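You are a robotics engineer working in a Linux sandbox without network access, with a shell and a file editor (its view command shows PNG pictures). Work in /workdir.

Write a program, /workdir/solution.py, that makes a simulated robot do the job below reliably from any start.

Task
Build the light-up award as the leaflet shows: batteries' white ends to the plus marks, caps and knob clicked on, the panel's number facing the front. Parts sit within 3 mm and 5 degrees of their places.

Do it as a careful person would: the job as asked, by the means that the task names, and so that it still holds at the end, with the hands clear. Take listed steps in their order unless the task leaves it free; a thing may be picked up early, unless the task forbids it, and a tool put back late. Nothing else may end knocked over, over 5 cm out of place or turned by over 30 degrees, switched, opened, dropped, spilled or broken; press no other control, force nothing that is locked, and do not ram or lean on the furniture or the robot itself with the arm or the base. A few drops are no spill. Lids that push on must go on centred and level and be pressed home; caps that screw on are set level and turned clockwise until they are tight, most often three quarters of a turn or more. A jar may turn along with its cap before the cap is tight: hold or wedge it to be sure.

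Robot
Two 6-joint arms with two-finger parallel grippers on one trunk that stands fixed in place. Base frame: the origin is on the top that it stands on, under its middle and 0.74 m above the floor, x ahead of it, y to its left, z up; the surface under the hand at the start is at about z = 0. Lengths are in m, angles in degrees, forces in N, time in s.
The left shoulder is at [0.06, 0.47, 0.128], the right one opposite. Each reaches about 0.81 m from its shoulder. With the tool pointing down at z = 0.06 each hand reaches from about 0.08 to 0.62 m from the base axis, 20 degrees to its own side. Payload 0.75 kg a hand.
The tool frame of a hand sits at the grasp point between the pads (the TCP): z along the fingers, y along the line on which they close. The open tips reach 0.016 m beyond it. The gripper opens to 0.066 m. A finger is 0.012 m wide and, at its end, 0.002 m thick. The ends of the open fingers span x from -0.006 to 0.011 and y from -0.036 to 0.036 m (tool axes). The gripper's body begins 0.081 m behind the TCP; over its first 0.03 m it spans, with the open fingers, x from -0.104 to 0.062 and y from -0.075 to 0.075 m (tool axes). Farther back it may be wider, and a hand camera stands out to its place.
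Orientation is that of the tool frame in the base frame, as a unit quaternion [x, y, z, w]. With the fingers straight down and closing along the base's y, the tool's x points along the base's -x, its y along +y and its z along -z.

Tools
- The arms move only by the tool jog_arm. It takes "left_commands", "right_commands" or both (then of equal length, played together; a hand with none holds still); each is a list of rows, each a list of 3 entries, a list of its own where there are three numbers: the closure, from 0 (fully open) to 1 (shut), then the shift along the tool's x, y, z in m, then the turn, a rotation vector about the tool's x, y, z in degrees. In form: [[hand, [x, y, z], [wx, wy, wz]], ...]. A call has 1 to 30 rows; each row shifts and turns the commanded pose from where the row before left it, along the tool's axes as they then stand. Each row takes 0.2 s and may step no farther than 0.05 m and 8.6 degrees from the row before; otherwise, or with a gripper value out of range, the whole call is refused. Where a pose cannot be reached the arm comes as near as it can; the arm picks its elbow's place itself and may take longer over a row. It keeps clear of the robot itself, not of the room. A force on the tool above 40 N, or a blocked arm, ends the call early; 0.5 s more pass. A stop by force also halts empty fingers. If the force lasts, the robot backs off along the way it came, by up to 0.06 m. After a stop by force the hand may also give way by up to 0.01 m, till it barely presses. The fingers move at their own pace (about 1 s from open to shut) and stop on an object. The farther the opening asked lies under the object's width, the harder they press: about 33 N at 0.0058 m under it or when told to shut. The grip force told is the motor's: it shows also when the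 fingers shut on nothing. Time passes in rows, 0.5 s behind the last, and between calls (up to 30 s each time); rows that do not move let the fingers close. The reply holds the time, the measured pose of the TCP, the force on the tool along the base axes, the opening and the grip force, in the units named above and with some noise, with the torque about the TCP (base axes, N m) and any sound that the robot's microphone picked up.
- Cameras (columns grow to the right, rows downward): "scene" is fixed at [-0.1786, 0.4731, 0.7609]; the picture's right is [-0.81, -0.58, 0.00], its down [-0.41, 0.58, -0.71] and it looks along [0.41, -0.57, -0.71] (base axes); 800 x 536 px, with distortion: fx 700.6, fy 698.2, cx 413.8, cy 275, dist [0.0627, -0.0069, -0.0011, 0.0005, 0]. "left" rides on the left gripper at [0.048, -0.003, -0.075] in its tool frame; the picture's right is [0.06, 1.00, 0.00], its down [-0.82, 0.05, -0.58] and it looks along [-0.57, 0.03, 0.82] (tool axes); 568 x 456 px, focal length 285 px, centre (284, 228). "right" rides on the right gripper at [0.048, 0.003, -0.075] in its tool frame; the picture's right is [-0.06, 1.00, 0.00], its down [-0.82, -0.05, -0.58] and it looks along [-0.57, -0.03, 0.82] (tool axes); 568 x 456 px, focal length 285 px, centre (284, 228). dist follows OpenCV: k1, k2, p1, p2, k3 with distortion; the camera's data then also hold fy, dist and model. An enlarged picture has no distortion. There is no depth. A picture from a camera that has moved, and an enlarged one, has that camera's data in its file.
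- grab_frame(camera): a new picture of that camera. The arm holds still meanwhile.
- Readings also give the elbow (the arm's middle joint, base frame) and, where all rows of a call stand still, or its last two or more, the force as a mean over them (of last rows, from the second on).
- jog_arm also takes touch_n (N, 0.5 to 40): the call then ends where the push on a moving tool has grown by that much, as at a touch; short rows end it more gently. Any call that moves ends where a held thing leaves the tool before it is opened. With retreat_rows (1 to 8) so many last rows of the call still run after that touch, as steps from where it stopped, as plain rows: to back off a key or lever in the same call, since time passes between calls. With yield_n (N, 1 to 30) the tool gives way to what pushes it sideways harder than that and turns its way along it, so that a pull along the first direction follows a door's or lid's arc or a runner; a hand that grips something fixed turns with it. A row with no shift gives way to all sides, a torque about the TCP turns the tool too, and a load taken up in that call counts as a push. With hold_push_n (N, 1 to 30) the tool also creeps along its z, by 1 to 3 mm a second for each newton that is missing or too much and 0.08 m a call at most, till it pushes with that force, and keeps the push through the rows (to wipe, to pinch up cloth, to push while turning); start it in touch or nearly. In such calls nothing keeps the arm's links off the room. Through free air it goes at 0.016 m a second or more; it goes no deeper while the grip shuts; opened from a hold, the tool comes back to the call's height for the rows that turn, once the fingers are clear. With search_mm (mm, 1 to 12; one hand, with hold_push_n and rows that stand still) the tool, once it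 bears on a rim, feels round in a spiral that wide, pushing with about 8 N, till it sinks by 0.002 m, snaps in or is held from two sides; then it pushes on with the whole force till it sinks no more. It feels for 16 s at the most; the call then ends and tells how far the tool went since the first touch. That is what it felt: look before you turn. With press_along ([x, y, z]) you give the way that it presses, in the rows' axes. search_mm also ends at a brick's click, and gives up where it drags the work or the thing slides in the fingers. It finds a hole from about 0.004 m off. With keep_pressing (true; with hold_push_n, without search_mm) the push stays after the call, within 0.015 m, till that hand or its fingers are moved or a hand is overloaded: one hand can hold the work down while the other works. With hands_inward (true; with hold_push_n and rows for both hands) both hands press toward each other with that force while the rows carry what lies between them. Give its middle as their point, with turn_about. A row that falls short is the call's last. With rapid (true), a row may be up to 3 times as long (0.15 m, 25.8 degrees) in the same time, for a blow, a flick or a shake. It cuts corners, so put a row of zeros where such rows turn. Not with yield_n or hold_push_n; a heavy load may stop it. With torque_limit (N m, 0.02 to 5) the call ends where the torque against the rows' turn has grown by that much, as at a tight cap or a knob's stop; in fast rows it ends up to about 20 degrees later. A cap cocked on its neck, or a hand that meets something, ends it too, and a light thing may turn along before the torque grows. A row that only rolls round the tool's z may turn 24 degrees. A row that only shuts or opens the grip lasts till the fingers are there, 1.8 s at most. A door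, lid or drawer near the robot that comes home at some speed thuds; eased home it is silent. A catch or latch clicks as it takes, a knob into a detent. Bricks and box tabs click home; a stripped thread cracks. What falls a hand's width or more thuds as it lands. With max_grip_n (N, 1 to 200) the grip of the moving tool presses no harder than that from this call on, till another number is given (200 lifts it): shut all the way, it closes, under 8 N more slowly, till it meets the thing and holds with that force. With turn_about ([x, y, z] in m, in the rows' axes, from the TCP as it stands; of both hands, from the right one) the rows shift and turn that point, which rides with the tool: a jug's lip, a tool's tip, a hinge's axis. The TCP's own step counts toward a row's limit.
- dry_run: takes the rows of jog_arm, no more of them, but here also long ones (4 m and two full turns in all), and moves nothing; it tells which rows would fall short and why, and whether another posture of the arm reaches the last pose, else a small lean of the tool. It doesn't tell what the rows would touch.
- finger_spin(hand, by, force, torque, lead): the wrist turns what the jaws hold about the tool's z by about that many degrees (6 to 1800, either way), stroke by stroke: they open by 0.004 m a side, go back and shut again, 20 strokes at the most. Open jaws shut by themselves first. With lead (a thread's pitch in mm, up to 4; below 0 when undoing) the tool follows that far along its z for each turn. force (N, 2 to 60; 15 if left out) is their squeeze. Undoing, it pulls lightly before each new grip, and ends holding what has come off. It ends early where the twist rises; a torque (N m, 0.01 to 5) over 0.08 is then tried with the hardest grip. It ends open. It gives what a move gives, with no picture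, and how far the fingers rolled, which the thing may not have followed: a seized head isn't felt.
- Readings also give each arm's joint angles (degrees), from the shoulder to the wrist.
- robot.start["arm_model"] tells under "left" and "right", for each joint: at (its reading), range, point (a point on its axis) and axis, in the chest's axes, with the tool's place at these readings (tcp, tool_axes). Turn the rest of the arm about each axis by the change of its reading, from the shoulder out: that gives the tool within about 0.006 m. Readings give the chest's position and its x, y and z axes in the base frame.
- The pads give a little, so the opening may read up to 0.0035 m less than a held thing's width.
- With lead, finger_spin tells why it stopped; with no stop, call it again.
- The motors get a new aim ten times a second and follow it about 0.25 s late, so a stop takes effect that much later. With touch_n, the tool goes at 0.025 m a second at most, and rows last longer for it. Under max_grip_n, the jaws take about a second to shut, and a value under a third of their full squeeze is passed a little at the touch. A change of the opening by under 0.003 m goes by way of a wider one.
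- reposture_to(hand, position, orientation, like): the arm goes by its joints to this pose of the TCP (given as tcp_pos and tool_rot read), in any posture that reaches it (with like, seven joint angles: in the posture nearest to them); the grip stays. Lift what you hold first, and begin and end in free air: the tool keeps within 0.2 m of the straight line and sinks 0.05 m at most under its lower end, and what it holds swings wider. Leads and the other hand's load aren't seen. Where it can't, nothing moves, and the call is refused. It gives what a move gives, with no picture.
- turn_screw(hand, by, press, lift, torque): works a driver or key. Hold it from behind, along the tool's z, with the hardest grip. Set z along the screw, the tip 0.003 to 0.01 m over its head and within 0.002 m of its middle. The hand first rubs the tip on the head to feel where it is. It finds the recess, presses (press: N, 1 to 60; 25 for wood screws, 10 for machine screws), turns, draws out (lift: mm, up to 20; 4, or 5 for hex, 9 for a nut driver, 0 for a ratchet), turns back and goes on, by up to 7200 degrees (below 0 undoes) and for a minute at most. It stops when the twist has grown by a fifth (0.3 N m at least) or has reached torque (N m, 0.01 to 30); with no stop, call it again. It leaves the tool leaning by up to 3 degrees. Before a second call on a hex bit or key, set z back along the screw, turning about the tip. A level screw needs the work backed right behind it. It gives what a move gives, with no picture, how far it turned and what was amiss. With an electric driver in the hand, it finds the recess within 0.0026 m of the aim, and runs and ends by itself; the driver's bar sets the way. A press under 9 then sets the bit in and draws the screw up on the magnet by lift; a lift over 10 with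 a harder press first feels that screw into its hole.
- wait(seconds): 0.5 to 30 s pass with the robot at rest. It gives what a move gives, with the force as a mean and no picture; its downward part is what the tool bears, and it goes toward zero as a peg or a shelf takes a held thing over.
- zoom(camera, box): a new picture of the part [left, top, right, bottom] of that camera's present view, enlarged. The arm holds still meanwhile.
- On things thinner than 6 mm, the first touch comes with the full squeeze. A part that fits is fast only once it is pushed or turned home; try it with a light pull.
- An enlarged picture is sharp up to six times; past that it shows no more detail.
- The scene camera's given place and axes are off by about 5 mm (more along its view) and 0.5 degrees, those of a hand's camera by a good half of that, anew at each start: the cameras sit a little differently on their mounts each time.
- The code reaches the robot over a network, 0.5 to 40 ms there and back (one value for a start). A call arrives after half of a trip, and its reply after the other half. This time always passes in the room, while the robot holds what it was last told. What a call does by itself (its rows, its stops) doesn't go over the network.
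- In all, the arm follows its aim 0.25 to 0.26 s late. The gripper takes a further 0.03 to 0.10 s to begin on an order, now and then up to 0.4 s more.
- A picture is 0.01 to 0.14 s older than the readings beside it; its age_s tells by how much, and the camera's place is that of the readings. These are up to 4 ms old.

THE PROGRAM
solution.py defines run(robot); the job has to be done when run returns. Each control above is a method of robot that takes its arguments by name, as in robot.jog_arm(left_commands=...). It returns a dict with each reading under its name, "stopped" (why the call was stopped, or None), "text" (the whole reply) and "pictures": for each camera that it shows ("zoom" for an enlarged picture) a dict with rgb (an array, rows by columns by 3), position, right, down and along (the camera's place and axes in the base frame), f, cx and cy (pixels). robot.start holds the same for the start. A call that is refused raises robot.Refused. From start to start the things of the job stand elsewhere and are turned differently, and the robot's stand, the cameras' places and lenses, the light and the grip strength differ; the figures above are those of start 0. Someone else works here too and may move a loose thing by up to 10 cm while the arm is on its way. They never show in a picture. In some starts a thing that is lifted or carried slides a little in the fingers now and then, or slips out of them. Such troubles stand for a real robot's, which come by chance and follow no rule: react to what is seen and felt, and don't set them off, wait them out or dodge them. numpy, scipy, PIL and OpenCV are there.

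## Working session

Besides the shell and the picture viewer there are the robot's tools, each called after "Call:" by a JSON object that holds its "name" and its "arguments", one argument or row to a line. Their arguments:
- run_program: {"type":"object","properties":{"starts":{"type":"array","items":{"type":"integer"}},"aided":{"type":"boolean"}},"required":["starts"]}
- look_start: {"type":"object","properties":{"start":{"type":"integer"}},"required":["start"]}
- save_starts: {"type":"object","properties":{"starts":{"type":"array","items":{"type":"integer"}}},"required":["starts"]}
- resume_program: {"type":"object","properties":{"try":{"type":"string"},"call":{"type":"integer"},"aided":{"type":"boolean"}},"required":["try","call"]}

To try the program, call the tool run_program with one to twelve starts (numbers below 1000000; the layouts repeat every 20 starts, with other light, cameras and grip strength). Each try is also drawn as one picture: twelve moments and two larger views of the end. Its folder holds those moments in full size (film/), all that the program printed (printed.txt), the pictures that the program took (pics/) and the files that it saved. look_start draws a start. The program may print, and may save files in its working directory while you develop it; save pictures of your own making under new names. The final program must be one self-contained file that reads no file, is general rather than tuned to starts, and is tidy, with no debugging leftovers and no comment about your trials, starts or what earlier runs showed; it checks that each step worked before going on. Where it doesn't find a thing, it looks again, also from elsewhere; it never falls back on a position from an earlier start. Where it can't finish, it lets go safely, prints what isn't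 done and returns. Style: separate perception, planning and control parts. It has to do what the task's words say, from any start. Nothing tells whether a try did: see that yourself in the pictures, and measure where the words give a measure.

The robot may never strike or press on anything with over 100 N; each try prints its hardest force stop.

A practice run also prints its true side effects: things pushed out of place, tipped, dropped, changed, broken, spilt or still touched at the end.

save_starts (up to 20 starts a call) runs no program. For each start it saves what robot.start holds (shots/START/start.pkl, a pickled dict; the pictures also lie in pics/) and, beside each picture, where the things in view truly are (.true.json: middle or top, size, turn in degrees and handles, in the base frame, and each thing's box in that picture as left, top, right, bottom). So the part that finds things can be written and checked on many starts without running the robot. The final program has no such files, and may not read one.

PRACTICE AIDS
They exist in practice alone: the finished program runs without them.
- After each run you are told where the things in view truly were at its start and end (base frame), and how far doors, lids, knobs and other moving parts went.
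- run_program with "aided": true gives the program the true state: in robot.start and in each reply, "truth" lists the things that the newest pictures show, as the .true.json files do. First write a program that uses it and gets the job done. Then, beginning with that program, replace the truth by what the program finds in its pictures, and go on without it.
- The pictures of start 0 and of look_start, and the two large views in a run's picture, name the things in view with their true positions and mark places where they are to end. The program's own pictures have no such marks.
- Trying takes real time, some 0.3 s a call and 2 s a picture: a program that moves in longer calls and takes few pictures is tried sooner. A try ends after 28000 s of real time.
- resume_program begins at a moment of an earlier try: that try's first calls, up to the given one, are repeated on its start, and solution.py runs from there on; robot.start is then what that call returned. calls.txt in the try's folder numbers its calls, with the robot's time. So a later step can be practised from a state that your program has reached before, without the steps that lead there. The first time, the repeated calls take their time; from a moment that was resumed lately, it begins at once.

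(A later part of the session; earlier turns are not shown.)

View /tmp/m.png

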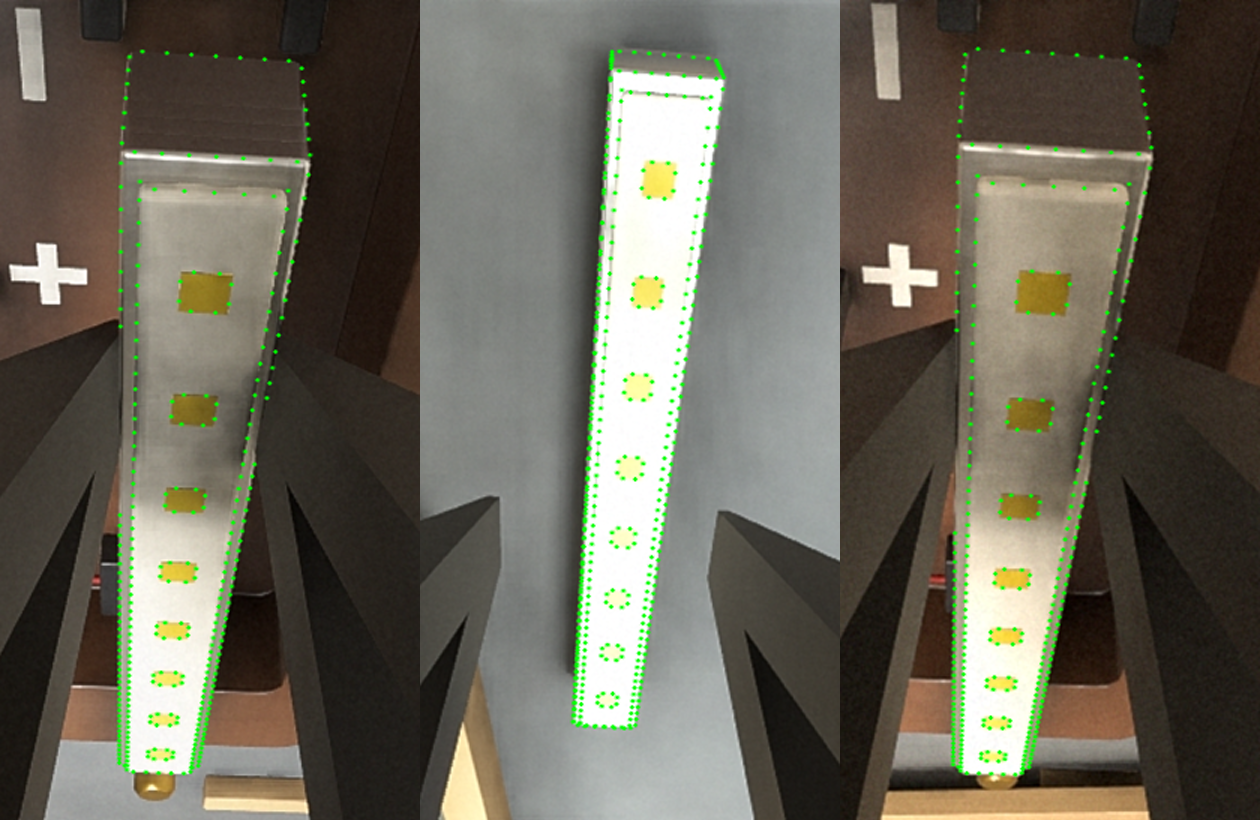

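```bash
cd /workdir/dev && ls && wc -l s??_*.py && cat s00_head.py s10_kit.py s11_parts.py
```

```text
P.pkl
ba.py
bm.py
bm2.py
dbg.py
e1.py
e2.py
e3.py
e4.py
e5.py
e6.py
final.py
fits.pkl
fits2.pkl
kin0.py
ld.py
lg.sh
mk.sh
ok.py
old1
old2
old3
p1.py
p2.py
p3.py
p4.py
p5.py
plot.py
probe2.py
probe3.py
probe_lib.py
rect.py
refine.py
s00_head.py
s05_kin.py
s10_kit.py
s11_parts.py
s12_kinds.py
s20_fit.py
s22_find.py
s25_cal.py
s30_plan.py
s32_grasp.py
s40_hand.py
s50_crew.py
s55_gauge.py
s60_job.py
t1.py
t10.py
t11.py
t12.py
t13.py
t14.py
t15.py
t16.py
t17.py
t18.py
t19.py
t2.py
t20.py
t21.py
t22.py
t3.py
t30.py
t31.py
t32.py
t4.py
t40.py
t41.py
t42.py
t43.py
t44.py
t45.py
t5.py
t50.py
t51.py
t52.py
t6.py
t60.py
t61.py
t62.py
t7.py
t70.py
t71.py
t80.py
t81.py
t82.py
t83.py
t84.py
t85.py
t86.py
t90.py
t91.py
t92.py
t93.py
tb.py
   250 s00_head.py
    75 s05_kin.py
    69 s10_kit.py
   147 s11_parts.py
   181 s12_kinds.py
   246 s20_fit.py
   198 s22_find.py
    92 s25_cal.py
   155 s30_plan.py
    90 s32_grasp.py
   256 s40_hand.py
   178 s50_crew.py
   159 s55_gauge.py
   280 s60_job.py
  2376 total
"""Builds the light-up award: LED bar, batteries, cover, caps, knob, panel.

The arms' readings are only roughly true, so every grasp and every insertion is steered by the hand's own camera,
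in which 3-D edge models of the part and of its seat are fitted.

Sections: geometry, the kit and the hand (models), perception, planning, control, the job.
Units are metres and radians; the drawings of the parts are given in millimetres.
"""
import collections
import contextlib
import copy
import itertools
import math

import cv2
import numpy as np
from scipy.optimize import least_squares
from scipy.spatial import ConvexHull
from scipy.spatial.transform import Rotation

MM = 0.001
DEG = math.pi / 180


# ======================================================================================================================
# Geometry
# ======================================================================================================================

X_AXIS, Y_AXIS, Z_AXIS = np.eye(3)


def turn(vector):
    """Rotation matrix of a rotation vector."""
    return cv2.Rodrigues(np.asarray(vector, float))[0]


def turn_vector(rotation):
    return Rotation.from_matrix(rotation).as_rotvec()


def rot_x(angle):
    return turn(X_AXIS * angle)


def rot_y(angle):
    return turn(Y_AXIS * angle)


def rot_z(angle):
    return turn(Z_AXIS * angle)


def pose(position=(0, 0, 0), rotation=None):
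    result = np.eye(4)
    result[:3, 3] = position
    if rotation is not None:
        result[:3, :3] = rotation
    return result


def inverse(frame):
    return pose(-frame[:3, :3].T @ frame[:3, 3], frame[:3, :3].T)


def apply(frame, points):
    return np.asarray(points, float) @ frame[:3, :3].T + frame[:3, 3]


def shifted(frame, offset):
    """The frame moved by an offset given in its parent's axes."""
    return pose(frame[:3, 3] + offset, frame[:3, :3])


def raised(frame, height):
    return shifted(frame, Z_AXIS * height)


def stepped(frame, step):
    """The frame shifted and turned by six numbers, in its own axes."""
    return frame @ pose(step[:3], turn(step[3:]))


def step_between(first, second):
    between = inverse(first) @ second
    return np.r_[between[:3, 3], turn_vector(between[:3, :3])]


def difference(first, second, point=(0, 0, 0)):
    """From one frame to another: the shift of a point that rides with them, and the turn, in the parent's axes."""
    return np.r_[apply(second, point) - apply(first, point), turn_vector(second[:3, :3] @ first[:3, :3].T)]


def blend(first, second, share):
    return stepped(first, step_between(first, second) * share)


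def unit(vector):
    vector = np.asarray(vector, float)
    return vector / np.maximum(np.linalg.norm(vector, axis=-1, keepdims=True), 1e-12)


def heading(vector):
    return math.atan2(vector[1], vector[0])


def angle_between(first, second):
    return math.acos(np.clip(unit(first) @ unit(second), -1, 1))


def turn_onto(first, second):
    """The least rotation that takes one direction onto another."""
    return turn(unit(np.cross(first, second)) * angle_between(first, second))


def rectangle(x0, x1, y0, y1):
    return np.array([[x0, y0], [x1, y0], [x1, y1], [x0, y1]], float)


def circle(x, y, radius, sides=24):
    angles = np.arange(sides) * 2 * math.pi / sides
    return np.c_[x + radius * np.cos(angles), y + radius * np.sin(angles)]


def rounded(x0, x1, y0, y1, radius):
    centres = rectangle(x0 + radius, x1 - radius, y0 + radius, y1 - radius)
    quarter = np.linspace(0, math.pi / 2, 6)
    return np.vstack([centre + radius * np.c_[np.cos(quarter + start), np.sin(quarter + start)]
                      for centre, start in zip(centres, np.array([2, 3, 0, 1]) * math.pi / 2)])


class Solid:
    """A convex body, kept as the planes that bound it."""

    def __init__(self, corners):
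        self.corners = np.asarray(corners, float)
        planes = ConvexHull(self.corners).equations
        self.planes = planes[np.unique(planes.round(6), axis=0, return_index=True)[1]]

    def skin(self, spacing):
        """Points spread over the body's surface."""
        points = []
        for first, second, third in self.corners[ConvexHull(self.corners).simplices]:
            count = math.ceil(max(np.linalg.norm([second - first, third - first, third - second], axis=1)) / spacing)
            points += [first + (along * (second - first) + across * (third - first)) / count
                       for along in range(count + 1) for across in range(count + 1 - along)]
        points = np.array(points)
        return np.vstack([self.corners, points[np.unique((points / spacing).round(), axis=0, return_index=True)[1]]])

    def ahead_of(self, place, depth):
        """The corners of that part of the placed body which lies beyond a depth along z."""
        corners = apply(place, self.corners)
        far, near = corners[corners[:, 2] > depth], corners[corners[:, 2] <= depth]
        cuts = far[:, None] + (near - far[:, None]) * (far[:, None, 2:] - depth) / (far[:, None, 2:] - near[:, 2:])
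        return np.vstack([far, cuts.reshape(-1, 3)])

    def gap(self, points):
        """A lower bound of each point's distance from the body; negative inside it."""
        return (points @ self.planes[:, :3].T + self.planes[:, 3]).max(axis=-1)

    def hides(self, eye, points, margin):
        """Which points are hidden from the eye by the body grown by the margin."""
        at_eye = self.planes[:, :3] @ eye + self.planes[:, 3] - margin
        rate = (points - eye) @ self.planes[:, :3].T
        rate[np.abs(rate) < 1e-12] = 1e-12
        crossing = -at_eye / rate
        enters = np.where(rate < 0, crossing, 0).max(axis=1)
        leaves = np.where(rate > 0, crossing, 1).min(axis=1)
        return np.maximum(enters, 0) < np.minimum(leaves, 1)


class Shape:
    """A thing's drawing: the edges that pictures show of it, and the solids that hide them or are in the way."""

    def __init__(self, spacing=2.0, see_through=False):
        self.spacing, self.see_through = spacing, see_through
        self.edges = np.zeros((0, 14))      # point, tangent, the two faces' normals, outline only, weight
        self.solids = []

    def edge(self, start, end, normals, outline_only=False, weight=1.0):
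        start, end = np.asarray(start, float), np.asarray(end, float)
        length = np.linalg.norm(end - start)
        count = max(1, round(length / self.spacing))
        points = start + np.outer((np.arange(count) + 0.5) / count, end - start)
        rest = np.r_[unit(end - start), normals[0], normals[1], outline_only,
                     weight * min(1.0, length / count / self.spacing)]
        self.edges = np.vstack([self.edges, np.c_[points * MM, np.tile(rest, (count, 1))]])

    def ring(self, outline, z, facing=1, pocket=False, weight=1.0, frame=np.eye(3)):
        """The edge between a level face (facing up or down) and the wall along a counter-clockwise outline."""
        for start, end in zip(outline, np.roll(outline, -1, axis=0)):
            wall = unit([end[1] - start[1], start[0] - end[0], 0]) * (-1 if pocket else 1)
            self.edge(frame @ [*start, z], frame @ [*end, z], (frame @ wall, frame @ Z_AXIS * facing), weight=weight)

    def uprights(self, outline, z0, z1, weight=1.0, frame=np.eye(3)):
        sides = np.roll(outline, -1, axis=0) - outline
        walls = unit(np.c_[sides[:, 1], -sides[:, 0], np.zeros(len(sides))]) @ frame.T
        for corner, before, after in zip(outline, np.roll(walls, 1, axis=0), walls):
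            self.edge(frame @ [*corner, z0], frame @ [*corner, z1], (before, after), before @ after > 0.7, weight)

    def solid(self, outline, z0, z1, frame=np.eye(3)):
        self.solids.append(Solid([frame @ [x, y, z] * MM for x, y in outline for z in (z0, z1)]))

    def block(self, x0, x1, y0, y1, z0, z1):
        self.solid(rectangle(x0, x1, y0, y1), z0, z1)

    def prism(self, outline, z0, z1, weight=1.0, foot=1.0, frame=np.eye(3)):
        self.ring(outline, z1, weight=weight, frame=frame)
        if foot:
            self.ring(outline, z0, facing=-1, weight=weight * foot, frame=frame)
        self.uprights(outline, z0, z1, weight, frame)
        self.solid(outline, z0, z1, frame)

    def lathe(self, profile, sharp, weights=None, frame=np.eye(3), sides=32):
        """A convex body of revolution from (radius, z) pairs, bottom first; sharp lists those that show as a crease."""
        profile = np.array(profile, float)
        slopes = np.diff(np.vstack([[0, profile[0, 1]], profile, [0, profile[-1, 1]]]), axis=0)
        weights = np.ones(len(profile)) if weights is None else weights

        def spun(angle, radius, z):
            return frame @ [radius * math.cos(angle), radius * math.sin(angle), z]

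        def normal(angle, index):
            return unit(spun(angle, slopes[index, 1], -slopes[index, 0]))

        step = 2 * math.pi / sides
        for angle, (index, point) in itertools.product(np.arange(sides) * step, enumerate(profile)):
            self.edge(spun(angle, *point), spun(angle + step, *point),
                      (normal(angle + step / 2, index), normal(angle + step / 2, index + 1)),
                      index not in sharp, weights[index])
            if index:
                self.edge(spun(angle, *profile[index - 1]), spun(angle, *point),
                          (normal(angle - step / 2, index), normal(angle + step / 2, index)), True, weights[index - 1])
        self.solids.append(Solid([spun(angle, *point) * MM for angle in np.arange(12) * math.pi / 6
                                  for point in profile]))

    def corners(self):
        return np.vstack([solid.corners for solid in self.solids])

    def skin(self, spacing):
        return np.vstack([solid.skin(spacing) for solid in self.solids])

    def seen_edges(self, eye):
        """The rows of the edges that show from a point in the shape's own frame."""
        to_eye = eye - self.edges[:, :3]
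        first = (to_eye * self.edges[:, 6:9]).sum(axis=1) > 0
        second = (to_eye * self.edges[:, 9:12]).sum(axis=1) > 0
        edges = self.edges[np.where(self.edges[:, 12] > 0, first != second, first | second | self.see_through)]
        for solid in () if self.see_through else self.solids:
            edges = edges[~solid.hides(eye, edges[:, :3], -0.15 * MM)]
        return edges


# ======================================================================================================================
# The kit and the hand, drawn in millimetres
# The base's frame stands under its middle: x to the back, y to the left, z up.
# ======================================================================================================================

BOARD_TOP = 0.015
RIM, FLOOR = 28, 6
POSTS = ((18, 81), (18, -81))
SHAFT = (-28, -81)
PINS = ((POSTS[0], 3.95, 43.7), (POSTS[1], 3.95, 43.7), (SHAFT, 2.97, 44.7))       # centre, radius, top
BOARD = (-140, 180, -420, 420)
BRINK = 12      # the middle of a thing that lies on the table is farther from the board than this
LED_PITCH, LED_LEVEL = 14, 15.9
STAND_DEPTH = 22
LEAFLET_LEAN = 27 * DEG
UPRIGHT_FACE = np.array([[0, 0, -1], [-1, 0, 0], [0, 1, 0]], float)     # seen from the front: right, up, hither


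def draw_pin(shape, centre, radius, top, foot, foot_weight=1.0):
    shape.ring(circle(*centre, radius - 0.85, 16), top, weight=2)
    shape.ring(circle(*centre, radius, 16), foot, facing=-1, weight=foot_weight)
    shape.uprights(circle(*centre, radius), foot, top - 0.8)
    shape.solid(circle(*centre, radius, 8), foot, top - 0.8)
    return shape


def draw_base():
    shape, top = Shape(2.5), RIM - 0.5
    outline, cavity = rounded(-50.9, 50.9, -94.9, 94.9, 8), rounded(-41.1, 41.1, -68.1, 68.1, 4)
    shape.ring(outline, top)
    shape.ring(outline, 0, facing=-1, weight=0.5)
    shape.uprights(outline, 0, top)
    shape.ring(cavity, top, pocket=True)
    shape.ring(cavity, FLOOR, pocket=True, weight=0.5)
    shape.solid(rectangle(-45, 45, -90, 90), 0, FLOOR)
    for pin in PINS:
        draw_pin(shape, *pin, foot=top)
    cross = np.vstack([np.array([(1.4, 1.4), (1.4, 5), (-1.4, 5)]) @ rot_z(-quarter * math.pi / 2)[:2, :2]
                       for quarter in range(4)])
    bracket = np.array([(11.8, 48.1), (11.8, 66.8), (-11.8, 66.8), (-11.8, 48.1), (-7.9, 48.1), (-7.9, 60.9),
                        (7.9, 60.9), (7.9, 48.1)])
    for side in (-1, 1):
        shape.solid(rectangle(41.1 * side, 50.9 * side, -88, 88), 0, top)
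        end = rounded(-50.9, 50.9, *sorted((68.1 * side, 94.9 * side)), 8)
        shape.solid(end[[0, 5, 6, 11, 12, 17, 18, 23]], 0, top)
        shape.solid(rectangle(-50.9, 50.9, 68.1 * side, 80 * side), 0, top)
        bay = 27.5 * side
        shape.ring(rectangle(-1.4, 1.4, bay + 10, bay + 20), FLOOR, weight=2)
        shape.ring(cross + [0, bay - 15], FLOOR, weight=2)
        shape.ring(bracket * side + [18, 0], 12.5)
        shape.ring(bracket * side + [18, 0], FLOOR, facing=-1, weight=0.5)
        shape.solid(rectangle(6.2, 29.8, 60.9 * side, 66.8 * side), FLOOR, 12.5)
        for x in (6.2, 25.9):
            shape.solid(rectangle(x, x + 3.9, 48.1 * side, 66.8 * side), FLOOR, 12.5)
        for y in (bay - 17, bay + 17):
            shape.prism(rectangle(-25.1, -10.9, y - 2.9, y + 2.9), FLOOR, 9.6, weight=0.5, foot=0)
            for x in (-28.55, -10.25):
                shape.prism(rectangle(x, x + 2.8, y - 2.9, y + 2.9), FLOOR, 17.2, foot=0.5)
        shape.prism(rectangle(*sorted((52.4 * side, 61.9 * side)), -71.1, 71.1), 0, 9, weight=0.15)
        shape.prism(rectangle(-38, 38, *sorted((96.4 * side, 105.9 * side))), 0, 9, weight=0.15)
    for y in (-55, 0, 55):
        shape.prism(rectangle(-22.9, -13.1, y - 1, y + 1), FLOOR, 20.4, foot=0)
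    return shape


BASE = draw_base()
PIN_SHAPES = [draw_pin(Shape(0.6), *pin, foot=36, foot_weight=0) for pin in PINS]       # what sticks out of the cover


def draw_bar():
    shape = Shape(2)
    shape.prism(rectangle(-6.8, 6.8, -59.8, 59.8), 0.6, 13.4, weight=0.6, foot=0.5)
    shape.prism(rectangle(-6.1, 6.1, -58.8, 58.8), 13.4, 15.85, weight=0.6, foot=0)
    for y in np.arange(-3.5, 4) * LED_PITCH:
        shape.ring(rectangle(-2, 2, y - 2, y + 2), LED_LEVEL, weight=1.5)
    return shape


def draw_rod():
    """The bar's outline, whichever way up it lies."""
    shape = Shape(2)
    shape.prism(rectangle(-7.3, 7.3, -59.8, 59.8), 0.3, 14.8, foot=0.5)
    return shape


def draw_battery():
    """Its white end, with the nub, points toward -y."""
    shape, lying = Shape(1.2), rot_x(math.pi / 2)
    shape.lathe([(6.7, -25.25), (7.2, -24.75), (7.25, 8.6), (7.25, 23.25), (6.75, 23.75)], (0, 2, 4), frame=lying)
    shape.lathe([(2.7, 23.75), (2.7, 25.25)], (1,), weights=(0.5, 0.5), frame=lying, sides=12)
    return shape


def draw_cover():
    shape = Shape(2.5)
    shape.prism(rounded(-50.95, 50.95, -94.9, 94.9, 8), 0.4, 7.95)
    shape.prism(rounded(6.1, 29.9, -59.9, 59.9, 4), 7.95, 21.9, foot=0.5)
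    shape.ring(rectangle(14.44, 21.56, -50.85, 50.85), 21.9, pocket=True, weight=1.5)
    for centre, radius in ((POSTS[0], 4.8), (POSTS[1], 4.8), (SHAFT, 4.2)):
        shape.ring(circle(*centre, radius, 16), 7.95, pocket=True, weight=2)
    return shape


def draw_cap():
    shape = Shape(1)
    shape.lathe([(9.52, 0), (9.52, 10), (8.06, 12.85)], sharp=(0, 2))
    shape.ring(circle(0, 0, 4.25), 0, facing=-1, pocket=True, weight=2)
    return shape


def draw_knob():
    shape = Shape(1)
    shape.lathe([(11.35, 0), (11.35, 14.5), (10.08, 16.2)], sharp=(0, 2), weights=(0.5, 0.5, 1.5))
    shape.ring(circle(0, 0, 3.3), 0, facing=-1, pocket=True, weight=2)
    return shape


def draw_panel():
    shape, face = Shape(3, see_through=True), UPRIGHT_FACE
    shape.prism(np.vstack([[(-50, 0), (50, 0)], circle(0, 84, 50, 48)[:25]]), -2.95, 2.95, frame=face)
    star = np.where(np.arange(10)[:, None] % 2, circle(0, 0, 10.8, 10), circle(0, 0, 27, 10))
    shape.ring(star @ rot_z(-math.pi / 2)[:2, :2] + [0, 95.7], 3.1, frame=face)
    shape.ring(rectangle(-36.2, 36.2, 35.5, 38.3), 3.1, frame=face)
    return shape


def draw_stand():
    shape = Shape(2.5)
    shape.prism(rectangle(-14, 14, -60, 60), 0, STAND_DEPTH)
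    shape.ring(rectangle(-4, 4, -52.2, 52.2), STAND_DEPTH, pocket=True)
    return shape


def draw_leaflet():
    """Its frame stands under the middle of its lower edge; it leans back on a strut."""
    shape, face = Shape(8), rot_y(LEAFLET_LEAN) @ UPRIGHT_FACE
    shape.prism(rectangle(-210, 210, 0, 297), -1, 0, frame=face)
    top = face @ [0, 297, 0]
    shape.solids = [Solid(np.array([(x, y, z) for y in (-210, 210) for x, z in ((0.5, 0), top[::2], (195, 0))]) * MM)]
    return shape


def draw_table():
    shape = Shape()
    shape.block(-1000, 1500, -1500, 1500, -100, 0)
    return shape


def draw_trunk():
    """The robot's mast and the feet of its arms."""
    shape = Shape()
    shape.solid(circle(0, 0, 60, 8), 0, 80)
    shape.solid(circle(0, 0, 42, 8), 0, 1000)
    for y in (-470, 470):
        shape.solid(circle(60, y, 108, 8), 0, 22)
        shape.solid(circle(60, y, 70, 8), 0, 170)
    return shape


def draw_board():
    """The board with its rails and pegs, in the base's frame."""
    shape = Shape()
    shape.block(*BOARD, -15, 0)
    for y in (-190, -300):
        shape.block(34, 116, y - 5, y + 5, 0, 8)
    for x, y in itertools.product((-23, -39, -73, -89), (183, 217)):
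        shape.block(x - 2, x + 2, y - 3.5, y + 3.5, 0, 4)
    return shape


def draw_finger(side):
    """A finger in the tool's frame, with the jaws shut."""
    shape = Shape(1)
    tip = np.array([(-1.8, 0, 16.5), (8.5, 0, 16.5), (8.5, 1.9, 16.5), (-1.8, 1.9, 16.5)]) * [1, side, 1]
    root = np.array([(-17, 3.4, -58), (28, 3.4, -58), (28, 22.5, -58), (-17, 22.5, -58)]) * [1, side, 1]
    inward, toward_camera = -Y_AXIS * side, unit([1, 0, 0.26])
    shape.edge(tip[0], tip[1], (inward, Z_AXIS), weight=2)
    shape.edge(tip[1], tip[2], (toward_camera, Z_AXIS), weight=4)
    shape.edge(tip[0], tip[0] + 0.4 * (root[0] - tip[0]), (inward, -X_AXIS))
    shape.edge(tip[2], tip[2] + 0.3 * (root[2] - tip[2]), (toward_camera, -inward))
    shape.solids.append(Solid(np.vstack([tip, root]) * MM))
    knuckle = np.array([(-18, -81), (22, -81), (29, -54), (29, -48), (25, -42), (-13, -42)])
    shape.solids.append(Solid(np.array([(x, y * side, z) for x, z in knuckle for y in (4, 28)]) * MM))
    shape.block(-22, 22, 4 * side, 42 * side, -81, -66)
    return shape


def draw_hand():
    """The gripper's body and its two camera housings, in the tool's frame."""
    shape = Shape()
    shape.block(-30, 32, -75, 75, -112, -81)
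    shape.block(30, 64, -14, 14, -115, -78)
    shape.block(-115, -55, -24, 24, -145, -88)
    shape.block(-60, 35, -32, 32, -150, -100)
    shape.block(-35, 35, -35, 35, -235, -150)
    return shape


def draw_link():
    """An upper arm or a forearm, along z."""
    shape = Shape()
    shape.block(-42, 42, -45, 45, -30, 320)
    return shape


TABLE, TRUNK, BOARD_SHAPE, HAND, LINK = draw_table(), draw_trunk(), draw_board(), draw_hand(), draw_link()
FINGERS = {side: draw_finger(side) for side in (-1, 1)}
FINGERTIPS = np.array([3.4, 0, 16.5]) * MM       # midway between the fingers' ends
FULL_OPENING = 0.066
DOWN = rot_y(math.pi)


def fingers_at(tool, opening):
    return [(finger, tool @ pose([0, side * opening / 2, 0])) for side, finger in FINGERS.items()]
```

```bash
cd /workdir/dev && cat s12_kinds.py s20_fit.py
```

```text
def at(x=0, y=0, z=0, rotation=None):
    return pose(np.array([x, y, z]) * MM, rotation)


class Kind:
    """A kind of thing: its drawing, its look from above as (paint, outline) patches, the yaws at which that look is
    sought, the poses in which the thing rests on the ground under it, and the ways in which it may lie wrongly."""

    def __init__(self, name, shape, patches, yaws, rests, falls=()):
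        self.name, self.shape, self.patches, self.rests, self.falls = name, shape, patches, rests, falls
        self.lies = rests[:1] + [fall.rest for fall in falls]
        self.yaws = np.array(yaws) * DEG
        corners = shape.corners()
        self.middle, self.size = (corners.min(axis=0) + corners.max(axis=0)) / 2, np.ptp(corners, axis=0)
        self.radius = np.linalg.norm(corners - self.middle, axis=1).max()


class Part(Kind):
    """A kind of part of the kit.

    twins: the turns that leave the part as it is; seats: where it belongs, in the base's frame; lead_in: how far above
    its seat it first meets it; play: how far off it still goes in there, along x and y (mm) and about x, y and z
    (degrees); push: the force that sends it home; clicks: whether it is heard to snap in."""

    def __init__(self, *look, grips, twins, seats, lead_in, play, push, clicks=False, falls=()):
        super().__init__(*look, falls)
        self.grips = sorted(grips, key=lambda grip: grip.cost)
        self.twins, self.seats, self.lead_in = twins, seats, lead_in * MM
        self.play, self.push, self.clicks = play, push, clicks
        self.skin = self.shape.skin(8 * MM)
        self.foot, self.top = (np.r_[self.middle[:2], end(self.skin[:, 2])] for end in (min, max))


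# The tool's pose in the part's frame as the jaws close, and once the part lies flat against them; the part's width
# there; the openings for taking it and for letting it go; and how much the grip is to be avoided.
Grip = collections.namedtuple('Grip', 'closing holding width taking leaving cost')


def pinches(width, depth, along=0, centre=(0, 0), yaw=90, gap=14, cost=0.0, leans=(0,)):
    """Grips from above with the fingertips at a depth and some way toward the camera. They are tilted about the line on
    which the jaws close; leaning them sideways as well makes for a shallower grip."""
    grips = []
    for side, lean, tilt in itertools.product((0, 180), leans, (0, -10, 10, -20, 20, -28, 28, -35, 35, -42, 42)):
        height = depth + 5 * abs(math.sin(tilt * DEG)) + 0.42 * (width + gap) * abs(math.sin(lean * DEG))
        tips = at(*centre, height, rot_z((yaw + side) * DEG) @ DOWN)
        tools = [tips @ at(along, rotation=rot_x(angle * DEG) @ rot_y(tilt * DEG)) @ pose(-FINGERTIPS)
                 for angle in (lean, 0)]
        grips.append(Grip(*tools, width * MM, (width + gap) * MM, (width + 0.6 * gap) * MM,
                          cost + (tilt / 20) ** 2 + abs(lean) / 2.5))
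    return grips


class Fall:
    """A wrong way to lie: the part's pose on the ground, the roll about y (degrees) that takes it past its tipping
    point toward upright, and the grips for that, which are given in the ground's frame."""

    def __init__(self, rest, roll, grips):
        self.rest, self.tipped = rest, at(rotation=rot_y(-roll * DEG)) @ rest
        grips = [grip._replace(closing=inverse(rest) @ grip.closing, holding=inverse(rest) @ grip.holding)
                 for grip in grips]
        slants = [angle_between((self.tipped @ grip.holding)[:3, 2], -Z_AXIS) / DEG for grip in grips]
        self.grips = sorted((grip._replace(cost=grip.cost + (slant / 40) ** 4) for grip, slant in zip(grips, slants)),
                            key=lambda grip: grip.cost)


def bar_fall(rest, width, height):
    """The bar is taken by its upper edge, and rolled as far as the gripper's body stays clear of the board."""
    grips = pinches(width, height - 10, 10, gap=10, leans=(-22, 22))
    for along in (10, 30, -25, 48):
        grips += pinches(width, height - 6, along, gap=10, cost=(along / 40) ** 2)
    return Fall(rest, 56, grips)


def round_falls(radius, height):
    """A round part on its side or on its top is turned about the line on which the jaws close."""
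    return [Fall(at(-height / 2, 0, radius, rot_y(90 * DEG)), 62, pinches(2 * radius, radius - 6, yaw=0, gap=10)),
            Fall(at(0, 0, height, rot_y(180 * DEG)), 80, pinches(2 * radius, height / 2 - 4, yaw=0, gap=10))]


AS_IT_IS, HALF_TURN = at(), at(rotation=rot_z(math.pi))
ANY_YAW = [at(rotation=rot_z(yaw * DEG)) for yaw in range(0, 360, 15)]
BAR_ON_ITS_SIDE, BAR_UPSIDE_DOWN = at(-8, 0, 7, rot_y(90 * DEG)), at(0, 0, 16, rot_y(180 * DEG))

BASE_KIND = Kind('base', BASE, [('walnut', rectangle(-51, 51, -95, 95))], range(0, 180, 5), [AS_IT_IS, HALF_TURN])
LEAFLET = Kind('leaflet', draw_leaflet(), [('paper', rectangle(4, 14, -210, 210))], range(-30, 31, 2), [AS_IT_IS])
STAND = Kind('stand', draw_stand(), [('pine', rectangle(-14, 14, -60, 60))], range(0, 180, 10), [AS_IT_IS])
ROD = Kind('LED bar', draw_rod(), [('white', rectangle(-7, 7, -60, 60))], range(0, 180, 6), [AS_IT_IS])
BAR = Part('LED bar', draw_bar(), [], [0], [AS_IT_IS],
           grips=pinches(14, 4, 12) + pinches(14, 4, 32, cost=0.5) + pinches(14, 4, -25, cost=2)
           + pinches(14, 4, 48, cost=2) + pinches(14, 3, 12, leans=(-12, 12, -22, 22)),
           twins=[AS_IT_IS, HALF_TURN], seats=[at(18, 0, FLOOR)], lead_in=6.5, play=(1, 1, 3, 5, 1), push=10,
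           falls=[bar_fall(BAR_ON_ITS_SIDE, 16, 14), bar_fall(BAR_UPSIDE_DOWN, 14, 16)])
BATTERY = Part('battery', draw_battery(), [('teal', rectangle(-7, 7, -9, 25)), ('white', rectangle(-7, 7, -24, -9))],
               range(0, 360, 12), [at(z=7.25)],
               grips=pinches(14.5, -4.5) + pinches(50.5, -4.5, yaw=0, cost=1) + pinches(14.5, -4.5, 15, cost=1)
               + pinches(14.5, -4.5, -15, cost=1) + pinches(14.5, -5, leans=(-12, 12))
               + pinches(14.5, -5, 15, cost=1, leans=(-12, 12)) + pinches(14.5, -5, -15, cost=1, leans=(-12, 12)),
               twins=[AS_IT_IS], seats=[at(-18, 27.5, 17.25), at(-18, -27.5, 17.25)], lead_in=10.5,
               play=(1, 1.1, 5, 6, 3), push=14, clicks=True)
COVER = Part('cover', draw_cover(), [('pine', rectangle(-51, 51, -95, 95))], range(0, 180, 5),
             [at(z=6), at(z=6) @ HALF_TURN],
             grips=pinches(24, 10.5, centre=(18, 0)), twins=[AS_IT_IS], seats=[at(z=RIM)], lead_in=16,
             play=(1, 1, 3, 4, 0.7), push=12)
CAP = Part('cap', draw_cap(), [('brass', circle(0, 0, 9.5))], [0], [AS_IT_IS],
           grips=pinches(19, 3.5), twins=ANY_YAW, seats=[at(*post, 36) for post in POSTS], lead_in=8,
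           play=(0.7, 0.7, 5, 5, 15), push=18, clicks=True, falls=round_falls(9.5, 14))
KNOB = Part('knob', draw_knob(), [('dark', circle(0, 0, 11.4))], [0], [AS_IT_IS],
            grips=pinches(22.8, 5), twins=ANY_YAW, seats=[at(*SHAFT, 37)], lead_in=8,
            play=(0.7, 0.7, 5, 5, 15), push=18, clicks=True, falls=round_falls(11.4, 16.2))
PANEL = Part('panel', draw_panel(), [], [0], [AS_IT_IS],
             grips=pinches(6, 85, gap=30), twins=[AS_IT_IS], seats=[at(18, 0, 22)], lead_in=28,
             play=(0.55, 0.85, 4, 4, 0.7), push=7)
ORDER = (BAR, BATTERY, COVER, CAP, KNOB, PANEL)
SOUGHT_AS = {BAR: ROD, PANEL: STAND}


class Thing:
    """Something on the table: its place, whether that is sure, and its seat in the base's frame once it is built in."""

    def __init__(self, kind):
        self.kind, self.place, self.sure, self.seat = kind, None, False, None

    def covers(self, point):
        """Whether a point lies within the thing's outline, as seen from above."""
        level = np.r_[point[:2], apply(self.place, self.kind.middle)[2]]
        return (np.abs(apply(inverse(self.place), level) - self.kind.middle) < self.kind.size / 2 + 2 * MM).all()


class Bench:
    """All that is known of the table."""

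    def __init__(self):
        self.base, self.leaflet, self.stand = Thing(BASE_KIND), Thing(LEAFLET), Thing(STAND)
        self.parts = [Thing(kind) for kind in ORDER for _ in kind.seats]
        self.casts = {}

    def of_kind(self, kind):
        return [thing for thing in self.parts if thing.kind is kind]

    def open_seats(self):
        """The kind and the number of each seat that is still empty, in the leaflet's order."""
        filled = [thing.seat[:3, 3] for thing in self.parts if thing.seat is not None]
        return [(kind, index) for kind in ORDER for index, seat in enumerate(kind.seats)
                if not any(np.allclose(seat[:3, 3], position, atol=1 * MM) for position in filled)]

    @property
    def covered(self):
        return self.of_kind(COVER)[0].seat is not None

    def placed(self, but=()):
        """The shapes of all known things, each with its pose."""
        return [(thing.kind.shape, thing.place) for thing in [self.base, self.leaflet, self.stand] + self.parts
                if thing.place is not None and thing not in but]

    def solids(self, but=()):
        board = [] if self.base.place is None else [(BOARD_SHAPE, self.base.place)]
        return [(TABLE, AS_IT_IS), (TRUNK, AS_IT_IS)] + board + self.placed(but)

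    def screens(self):
        """What is left out of the pictures when things are sought."""
        return [(TRUNK, AS_IT_IS)] + ([] if self.leaflet.place is None else [(LEAFLET.shape, self.leaflet.place)])

    def ground(self, flat):
        """The height of the table, the board or the base at each point."""
        if self.base.place is None:
            return np.full(flat.shape[:-1], BOARD_TOP)
        x, y = np.moveaxis((flat - self.base.place[:2, 3]) @ self.base.place[:2, :2], -1, 0) / MM
        on_board = (x > BOARD[0] - BRINK) & (x < BOARD[1] + BRINK) & (y > BOARD[2] - BRINK) & (y < BOARD[3] + BRINK)
        on_base = (np.abs(x) < 51) & (np.abs(y) < 95)
        return BOARD_TOP * on_board + (RIM + 8 if self.covered else 2 * FLOOR) * MM * on_base

    def grounded(self, kind, place):
        """A roughly measured pose, set level on the ground; the cover may lean on a rail and is left as it is."""
        if kind is COVER:
            return place
        rest = max(kind.lies, key=lambda rest: rest[2, :3] @ place[2, :3])
        flat = (place @ inverse(rest))[:2, 3]
        ground = self.ground(flat) if kind is not LEAFLET else 0.0
        return pose([*flat, ground], rot_z(heading(place[:3, 1]) - math.pi / 2)) @ rest


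# ======================================================================================================================
# Perception: pictures, and fitting a shape's edges to them
# ======================================================================================================================

class View:
    """A picture without distortion, and the pose of its camera (x right, y down, z along the view)."""

    def __init__(self, rgb, camera, focal, centre, valid=None, riders=(), source='scene'):
        self.rgb, self.camera, self.focal, self.centre = rgb, camera, focal, np.asarray(centre, float)
        self.source = source
        self.size = np.array(rgb.shape[1::-1])
        self.valid = np.ones(rgb.shape[:2], bool) if valid is None else valid
        self.riders = list(riders)       # shapes that stand in the way, placed in the camera's frame
        self.tones = cv2.GaussianBlur(rgb.astype(np.float32) + 25, (0, 0), 0.7)

    @classmethod
    def of(cls, picture, camera=None):
        if camera is None:
            camera = camera_pose(picture)
        rgb, centre = picture['rgb'], np.array([picture['cx'], picture['cy']]) - PIXEL_MIDDLE
        if picture.get('dist') is not None:
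            lens = np.array([[picture['f'], 0, centre[0]], [0, picture.get('fy', picture['f']), centre[1]], [0, 0, 1]])
            square = lens.copy()
            square[1, 1] = picture['f']
            rgb = cv2.undistort(rgb, lens, np.asarray(picture['dist'], float), None, square)
        return cls(rgb, camera, picture['f'], centre)

    @property
    def eye(self):
        return self.camera[:3, 3]

    def add_riders(self, riders):
        self.riders = self.riders + riders
        covered = np.zeros(self.valid.shape, np.uint8)
        for shape, place in riders:
            for solid in shape.solids:
                points = solid.ahead_of(place, 3 * MM)
                if len(points) > 2:
                    pixels = np.clip(self.centre + self.focal * points[:, :2] / points[:, 2:], -2e4, 2e4)
                    cv2.fillConvexPoly(covered, cv2.convexHull(pixels.astype(np.int32)), 1)
        self.valid = self.valid & (cv2.dilate(covered, np.ones((5, 5), np.uint8)) == 0)

    def without(self, placed):
        """The same view with the placed shapes masked out."""
        view = copy.copy(self)
        view.add_riders([(shape, inverse(self.camera) @ place) for shape, place in placed])
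        return view

    def hidden(self, points, blockers=()):
        """Which points lie behind the riders or the given placed shapes."""
        hidden = np.zeros(len(points), bool)
        for shape, place in [(shape, self.camera @ place) for shape, place in self.riders] + list(blockers):
            local = inverse(place)
            eye, local_points = apply(local, self.eye), apply(local, points)
            for solid in shape.solids:
                hidden |= solid.hides(eye, local_points, 0.4 * MM)
        return hidden

    def project(self, points):
        local = apply(inverse(self.camera), points)
        return self.centre + self.focal * local[..., :2] / np.maximum(local[..., 2:], 1e-4)

    def rays(self, pixels):
        flat = (np.asarray(pixels, float) - self.centre) / self.focal
        return unit(np.concatenate([flat, np.ones_like(flat[..., :1])], axis=-1)) @ self.camera[:3, :3].T

    def on_level(self, pixels, height):
        rays = self.rays(pixels)
        return self.eye + rays * (height - self.eye[2]) / np.minimum(rays[..., 2:], -1e-3)

    def frames(self, pixels, border=2):
        return ((pixels >= border) & (pixels <= self.size - 1 - border)).all(axis=-1)

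    def share_shown(self, points):
        return self.shows(self.project(points)).mean()

    def shows(self, pixels, border=2):
        column, row = np.moveaxis(np.clip(pixels, 0, self.size - 1).round().astype(int), -1, 0)
        return self.frames(pixels, border) & self.valid[row, column]

    def pixel_size(self, point):
        return max((point - self.eye) @ self.camera[:3, 2], 1 * MM) / self.focal

    def coarser(self, point, pixel_size):
        """The picture scaled down until a pixel covers about that much at a point."""
        factor = round(pixel_size / self.pixel_size(point))
        if factor < 2:
            return self
        columns, rows = self.size // factor
        rgb = cv2.resize(self.rgb[:rows * factor, :columns * factor], (columns, rows), interpolation=cv2.INTER_AREA)
        return View(rgb, self.camera, self.focal / factor, (self.centre + 0.5) / factor - 0.5,
                    self.valid[::factor, ::factor][:rows, :columns], self.riders, self.source)

    def sample(self, pixels, image=None):
        pixels = np.asarray(pixels, np.float32)
        grid = pixels.reshape(-1, pixels.shape[-2], 2)
        found = cv2.remap(self.tones if image is None else image, grid, None, cv2.INTER_LINEAR,
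                          borderMode=cv2.BORDER_REPLICATE)
        return found.reshape(pixels.shape[:-1] + (-1,))

    def aimed_at(self, point, pixel_size, half):
        """The picture as a camera at the same place would take it, looking straight at a point."""
        ray = point - self.eye
        camera = pose(self.eye, turn_onto(self.camera[:3, 2], ray) @ self.camera[:3, :3])
        focal = np.linalg.norm(ray) / pixel_size
        grid = np.moveaxis(np.mgrid[-half:half + 1, -half:half + 1][::-1], 0, -1) / focal
        pixels = self.project(apply(camera, np.concatenate([grid, np.ones_like(grid[..., :1])], axis=-1)))
        shrink = self.focal / focal
        source = cv2.GaussianBlur(self.rgb, (0, 0), 0.4 * shrink) if shrink > 1.5 else self.rgb
        return View(self.sample(pixels, source), camera, focal, (half, half), self.shows(pixels, 1))


PIXEL_MIDDLE = 0.5


def camera_pose(picture):
    axes = np.c_[picture['right'], picture['down'], picture['along']]
    return pose(picture['position'], Rotation.from_matrix(axes).as_matrix())


class EdgeSamples:
    """Points on the edges of a placed shape that a view should show, with their pixels and image normals."""

    def __init__(self, view, shape, place, blockers=(), apart=0.0):
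        edges = shape.seen_edges(apply(inverse(place), view.eye))
        edges = edges[view.frames(view.project(apply(place, edges[:, :3])), 3)]
        edges = edges[~view.hidden(apply(place, edges[:, :3]), blockers)]
        pixels = view.project(apply(place, edges[:, :3]))
        along = view.project(apply(place, edges[:, :3] + 0.1 * MM * edges[:, 3:6])) - pixels
        keep = np.unique((pixels / apart).round(), axis=0, return_index=True)[1] if apart else slice(None)
        self.points, self.pixels, self.weights = edges[keep, :3], pixels[keep], edges[keep, 13]
        self.along = unit(along[keep])
        self.across = self.along[:, ::-1] * [1, -1]

    def find_edges(self, view, reach):
        """For each point: how far across the edge the picture's best edge lies (pixels), and its contrast."""
        offsets = np.arange(-reach - 2, reach + 3)
        profile = sum(view.sample((self.pixels + side * self.along)[:, None] + offsets[:, None] * self.across[:, None])
                      for side in (-1.5, 0, 1.5)) / 3
        slope = np.linalg.norm(profile[:, 2:] - profile[:, :-2], axis=2)
        before, middle, after = slope[:, :-2], slope[:, 1:-1], slope[:, 2:]
        contrast = middle / profile[:, 2:-2].mean(axis=2)
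        peaks = (middle >= before) & (middle > after) & (contrast > FAINT_EDGE)
        merit = peaks * np.sqrt(np.minimum(contrast, 0.6)) * np.exp(-(offsets[2:-2] / reach) ** 2)
        best = np.arange(len(merit)), merit.argmax(axis=1)
        fine = (before[best] - after[best]) / np.minimum(2 * (before[best] - 2 * middle[best] + after[best]), -1e-6)
        return offsets[2:-2][best[1]] + np.clip(fine, -0.5, 0.5), contrast[best] * peaks[best]


FAINT_EDGE = 0.06


class Fit:
    """A fitted pose, the share of the shape's edges that were found there, and how well they pin the pose down."""

    def __init__(self, place, support, count, information):
        self.place, self.support, self.count, self.information = place, support, count, information

    def spread(self):
        return np.sqrt(np.diag(np.linalg.inv(self.information)))


def looseness(shift, tilt):
    """The information matrix of a guess that is good to so many metres and radians, along its own axes."""
    return np.diag(1 / np.r_[np.broadcast_to(shift, 3), np.broadcast_to(tilt, 3)] ** 2)


def edge_rates(view, samples, place):
    """How many pixels each sample moves across its edge for a unit step of the shape, in its own axes."""
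    to_camera = inverse(view.camera) @ place
    local = apply(to_camera, samples.points)
    depthward = -(samples.across * local[:, :2]).sum(axis=1) / local[:, 2]
    by_shift = (np.c_[samples.across, depthward] * view.focal / local[:, 2:]) @ to_camera[:3, :3]
    return np.c_[by_shift, np.cross(samples.points, by_shift)]


def fit_shape(views, shape, start, belief, trust, blockers=(), reaches=(6, 4, 3, 2, 2)):
    """Moves a shape from its start until its edges lie on those of the views, held softly to a believed pose."""
    place, information, found, expected = start, trust, 0.0, 0.0
    for reach in reaches:
        rates, misses, weights, expected = [np.zeros((0, 6))], [[]], [[]], 0.0
        for view in views:
            samples = EdgeSamples(view, shape, place, blockers)
            if len(samples.points):
                miss, contrast = samples.find_edges(view, reach)
                rates.append(edge_rates(view, samples, place))
                misses.append(miss)
                weights.append(samples.weights * np.minimum(contrast / (3 * FAINT_EDGE), 1))
                expected += samples.weights.sum()
        rates, misses, weights = np.vstack(rates), np.concatenate(misses), np.concatenate(weights)
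        to_belief, step = step_between(place, belief), np.zeros(6)
        for _ in range(4):
            robust = weights / (1 + ((misses - rates @ step) / (0.4 * reach)) ** 2) ** 2
            scaled = rates * (robust / (0.5 + 0.25 * reach) ** 2)[:, None]
            information = trust + scaled.T @ rates
            step = np.linalg.solve(information, trust @ to_belief + scaled.T @ misses)
        place = stepped(place, step)
        found = weights[np.abs(misses - rates @ step) < 1.2].sum()
    return Fit(place, found / max(expected, 1.0), expected, information)


def search_shape(view, shape, guesses, reach, pixel_size, blockers=(), keep=3):
    """Slides each guessed pose over the picture, up to a reach in metres; gives the best poses with their scores."""
    corners = apply(guesses[0], shape.corners())
    middle = corners.mean(axis=0)
    slide = int(reach / pixel_size)
    half = slide + int(1.15 * np.linalg.norm(corners - middle, axis=1).max() / pixel_size) + 4
    crop = view.aimed_at(middle, pixel_size, half)
    slopes = [cv2.Sobel(np.log(crop.tones), -1, *order, scale=0.25) for order in ((1, 0), (0, 1))]
    total = np.sqrt((slopes[0] ** 2 + slopes[1] ** 2).sum(axis=2)) + 1e-6
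    usable = cv2.erode(crop.valid.astype(np.uint8), np.ones((5, 5), np.uint8)) > 0
    answers = []
    for angle in np.arange(8) * math.pi / 8:
        slope = np.linalg.norm(slopes[0] * math.cos(angle) + slopes[1] * math.sin(angle), axis=2)
        answer = cv2.GaussianBlur((slope / total) ** 8 * total ** 2 / (total ** 2 + 0.15 ** 2), (0, 0), 0.9)
        answers.append(np.pad(np.where(usable, answer, 0.1).astype(np.float32), slide))
    results = []
    for guess in guesses:
        samples = EdgeSamples(crop, shape, guess, blockers, apart=2.0)
        bins = (np.arctan2(samples.across[:, 1], samples.across[:, 0]) * 8 / math.pi).round().astype(int) % 8
        score = np.zeros((2 * slide + 1,) * 2, np.float32)
        for (column, row), index in zip(samples.pixels.round().astype(int), bins):
            score += answers[index][row:row + 2 * slide + 1, column:column + 2 * slide + 1]
        score /= max(len(bins), 10)
        for _ in range(2):
            row, column = np.unravel_index(score.argmax(), score.shape)
            swing = turn_onto(crop.camera[:3, 2], crop.rays(crop.centre + [column - slide, row - slide]))
            results.append((float(score[row, column]), pose(view.eye, swing) @ pose(-view.eye) @ guess, guess))
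            cv2.circle(score, (int(column), int(row)), 4, 0, -1)
    return sorted(results, key=lambda result: -result[0])[:keep]


def match_shape(views, shape, guesses, reach, trust, blockers=()):
    """Finds a shape near one of the guessed poses: by sliding in each view, then by a coarse and a fine fit in all."""
    middle = apply(guesses[0], shape.corners().mean(axis=0))
    sized = [(view, max(0.4 * shape.spacing * MM, view.pixel_size(middle))) for view in views]
    coarse, fine = ([view.coarser(middle, size / parts) for view, size in sized] for parts in (1, 3))
    fits = [(fit_shape(coarse, shape, start, guess, trust, blockers), guess) for view, size in sized
            for _, start, guess in search_shape(view, shape, guesses, reach, size, blockers)]
    fit, guess = max(fits, key=lambda pair: pair[0].support)
    if coarse == views:
        return fit
    finer = fit_shape(fine, shape, fit.place, guess, trust, blockers, (5, 3, 3))
    return Fit(finer.place, fit.support, fit.count, finer.information)
```

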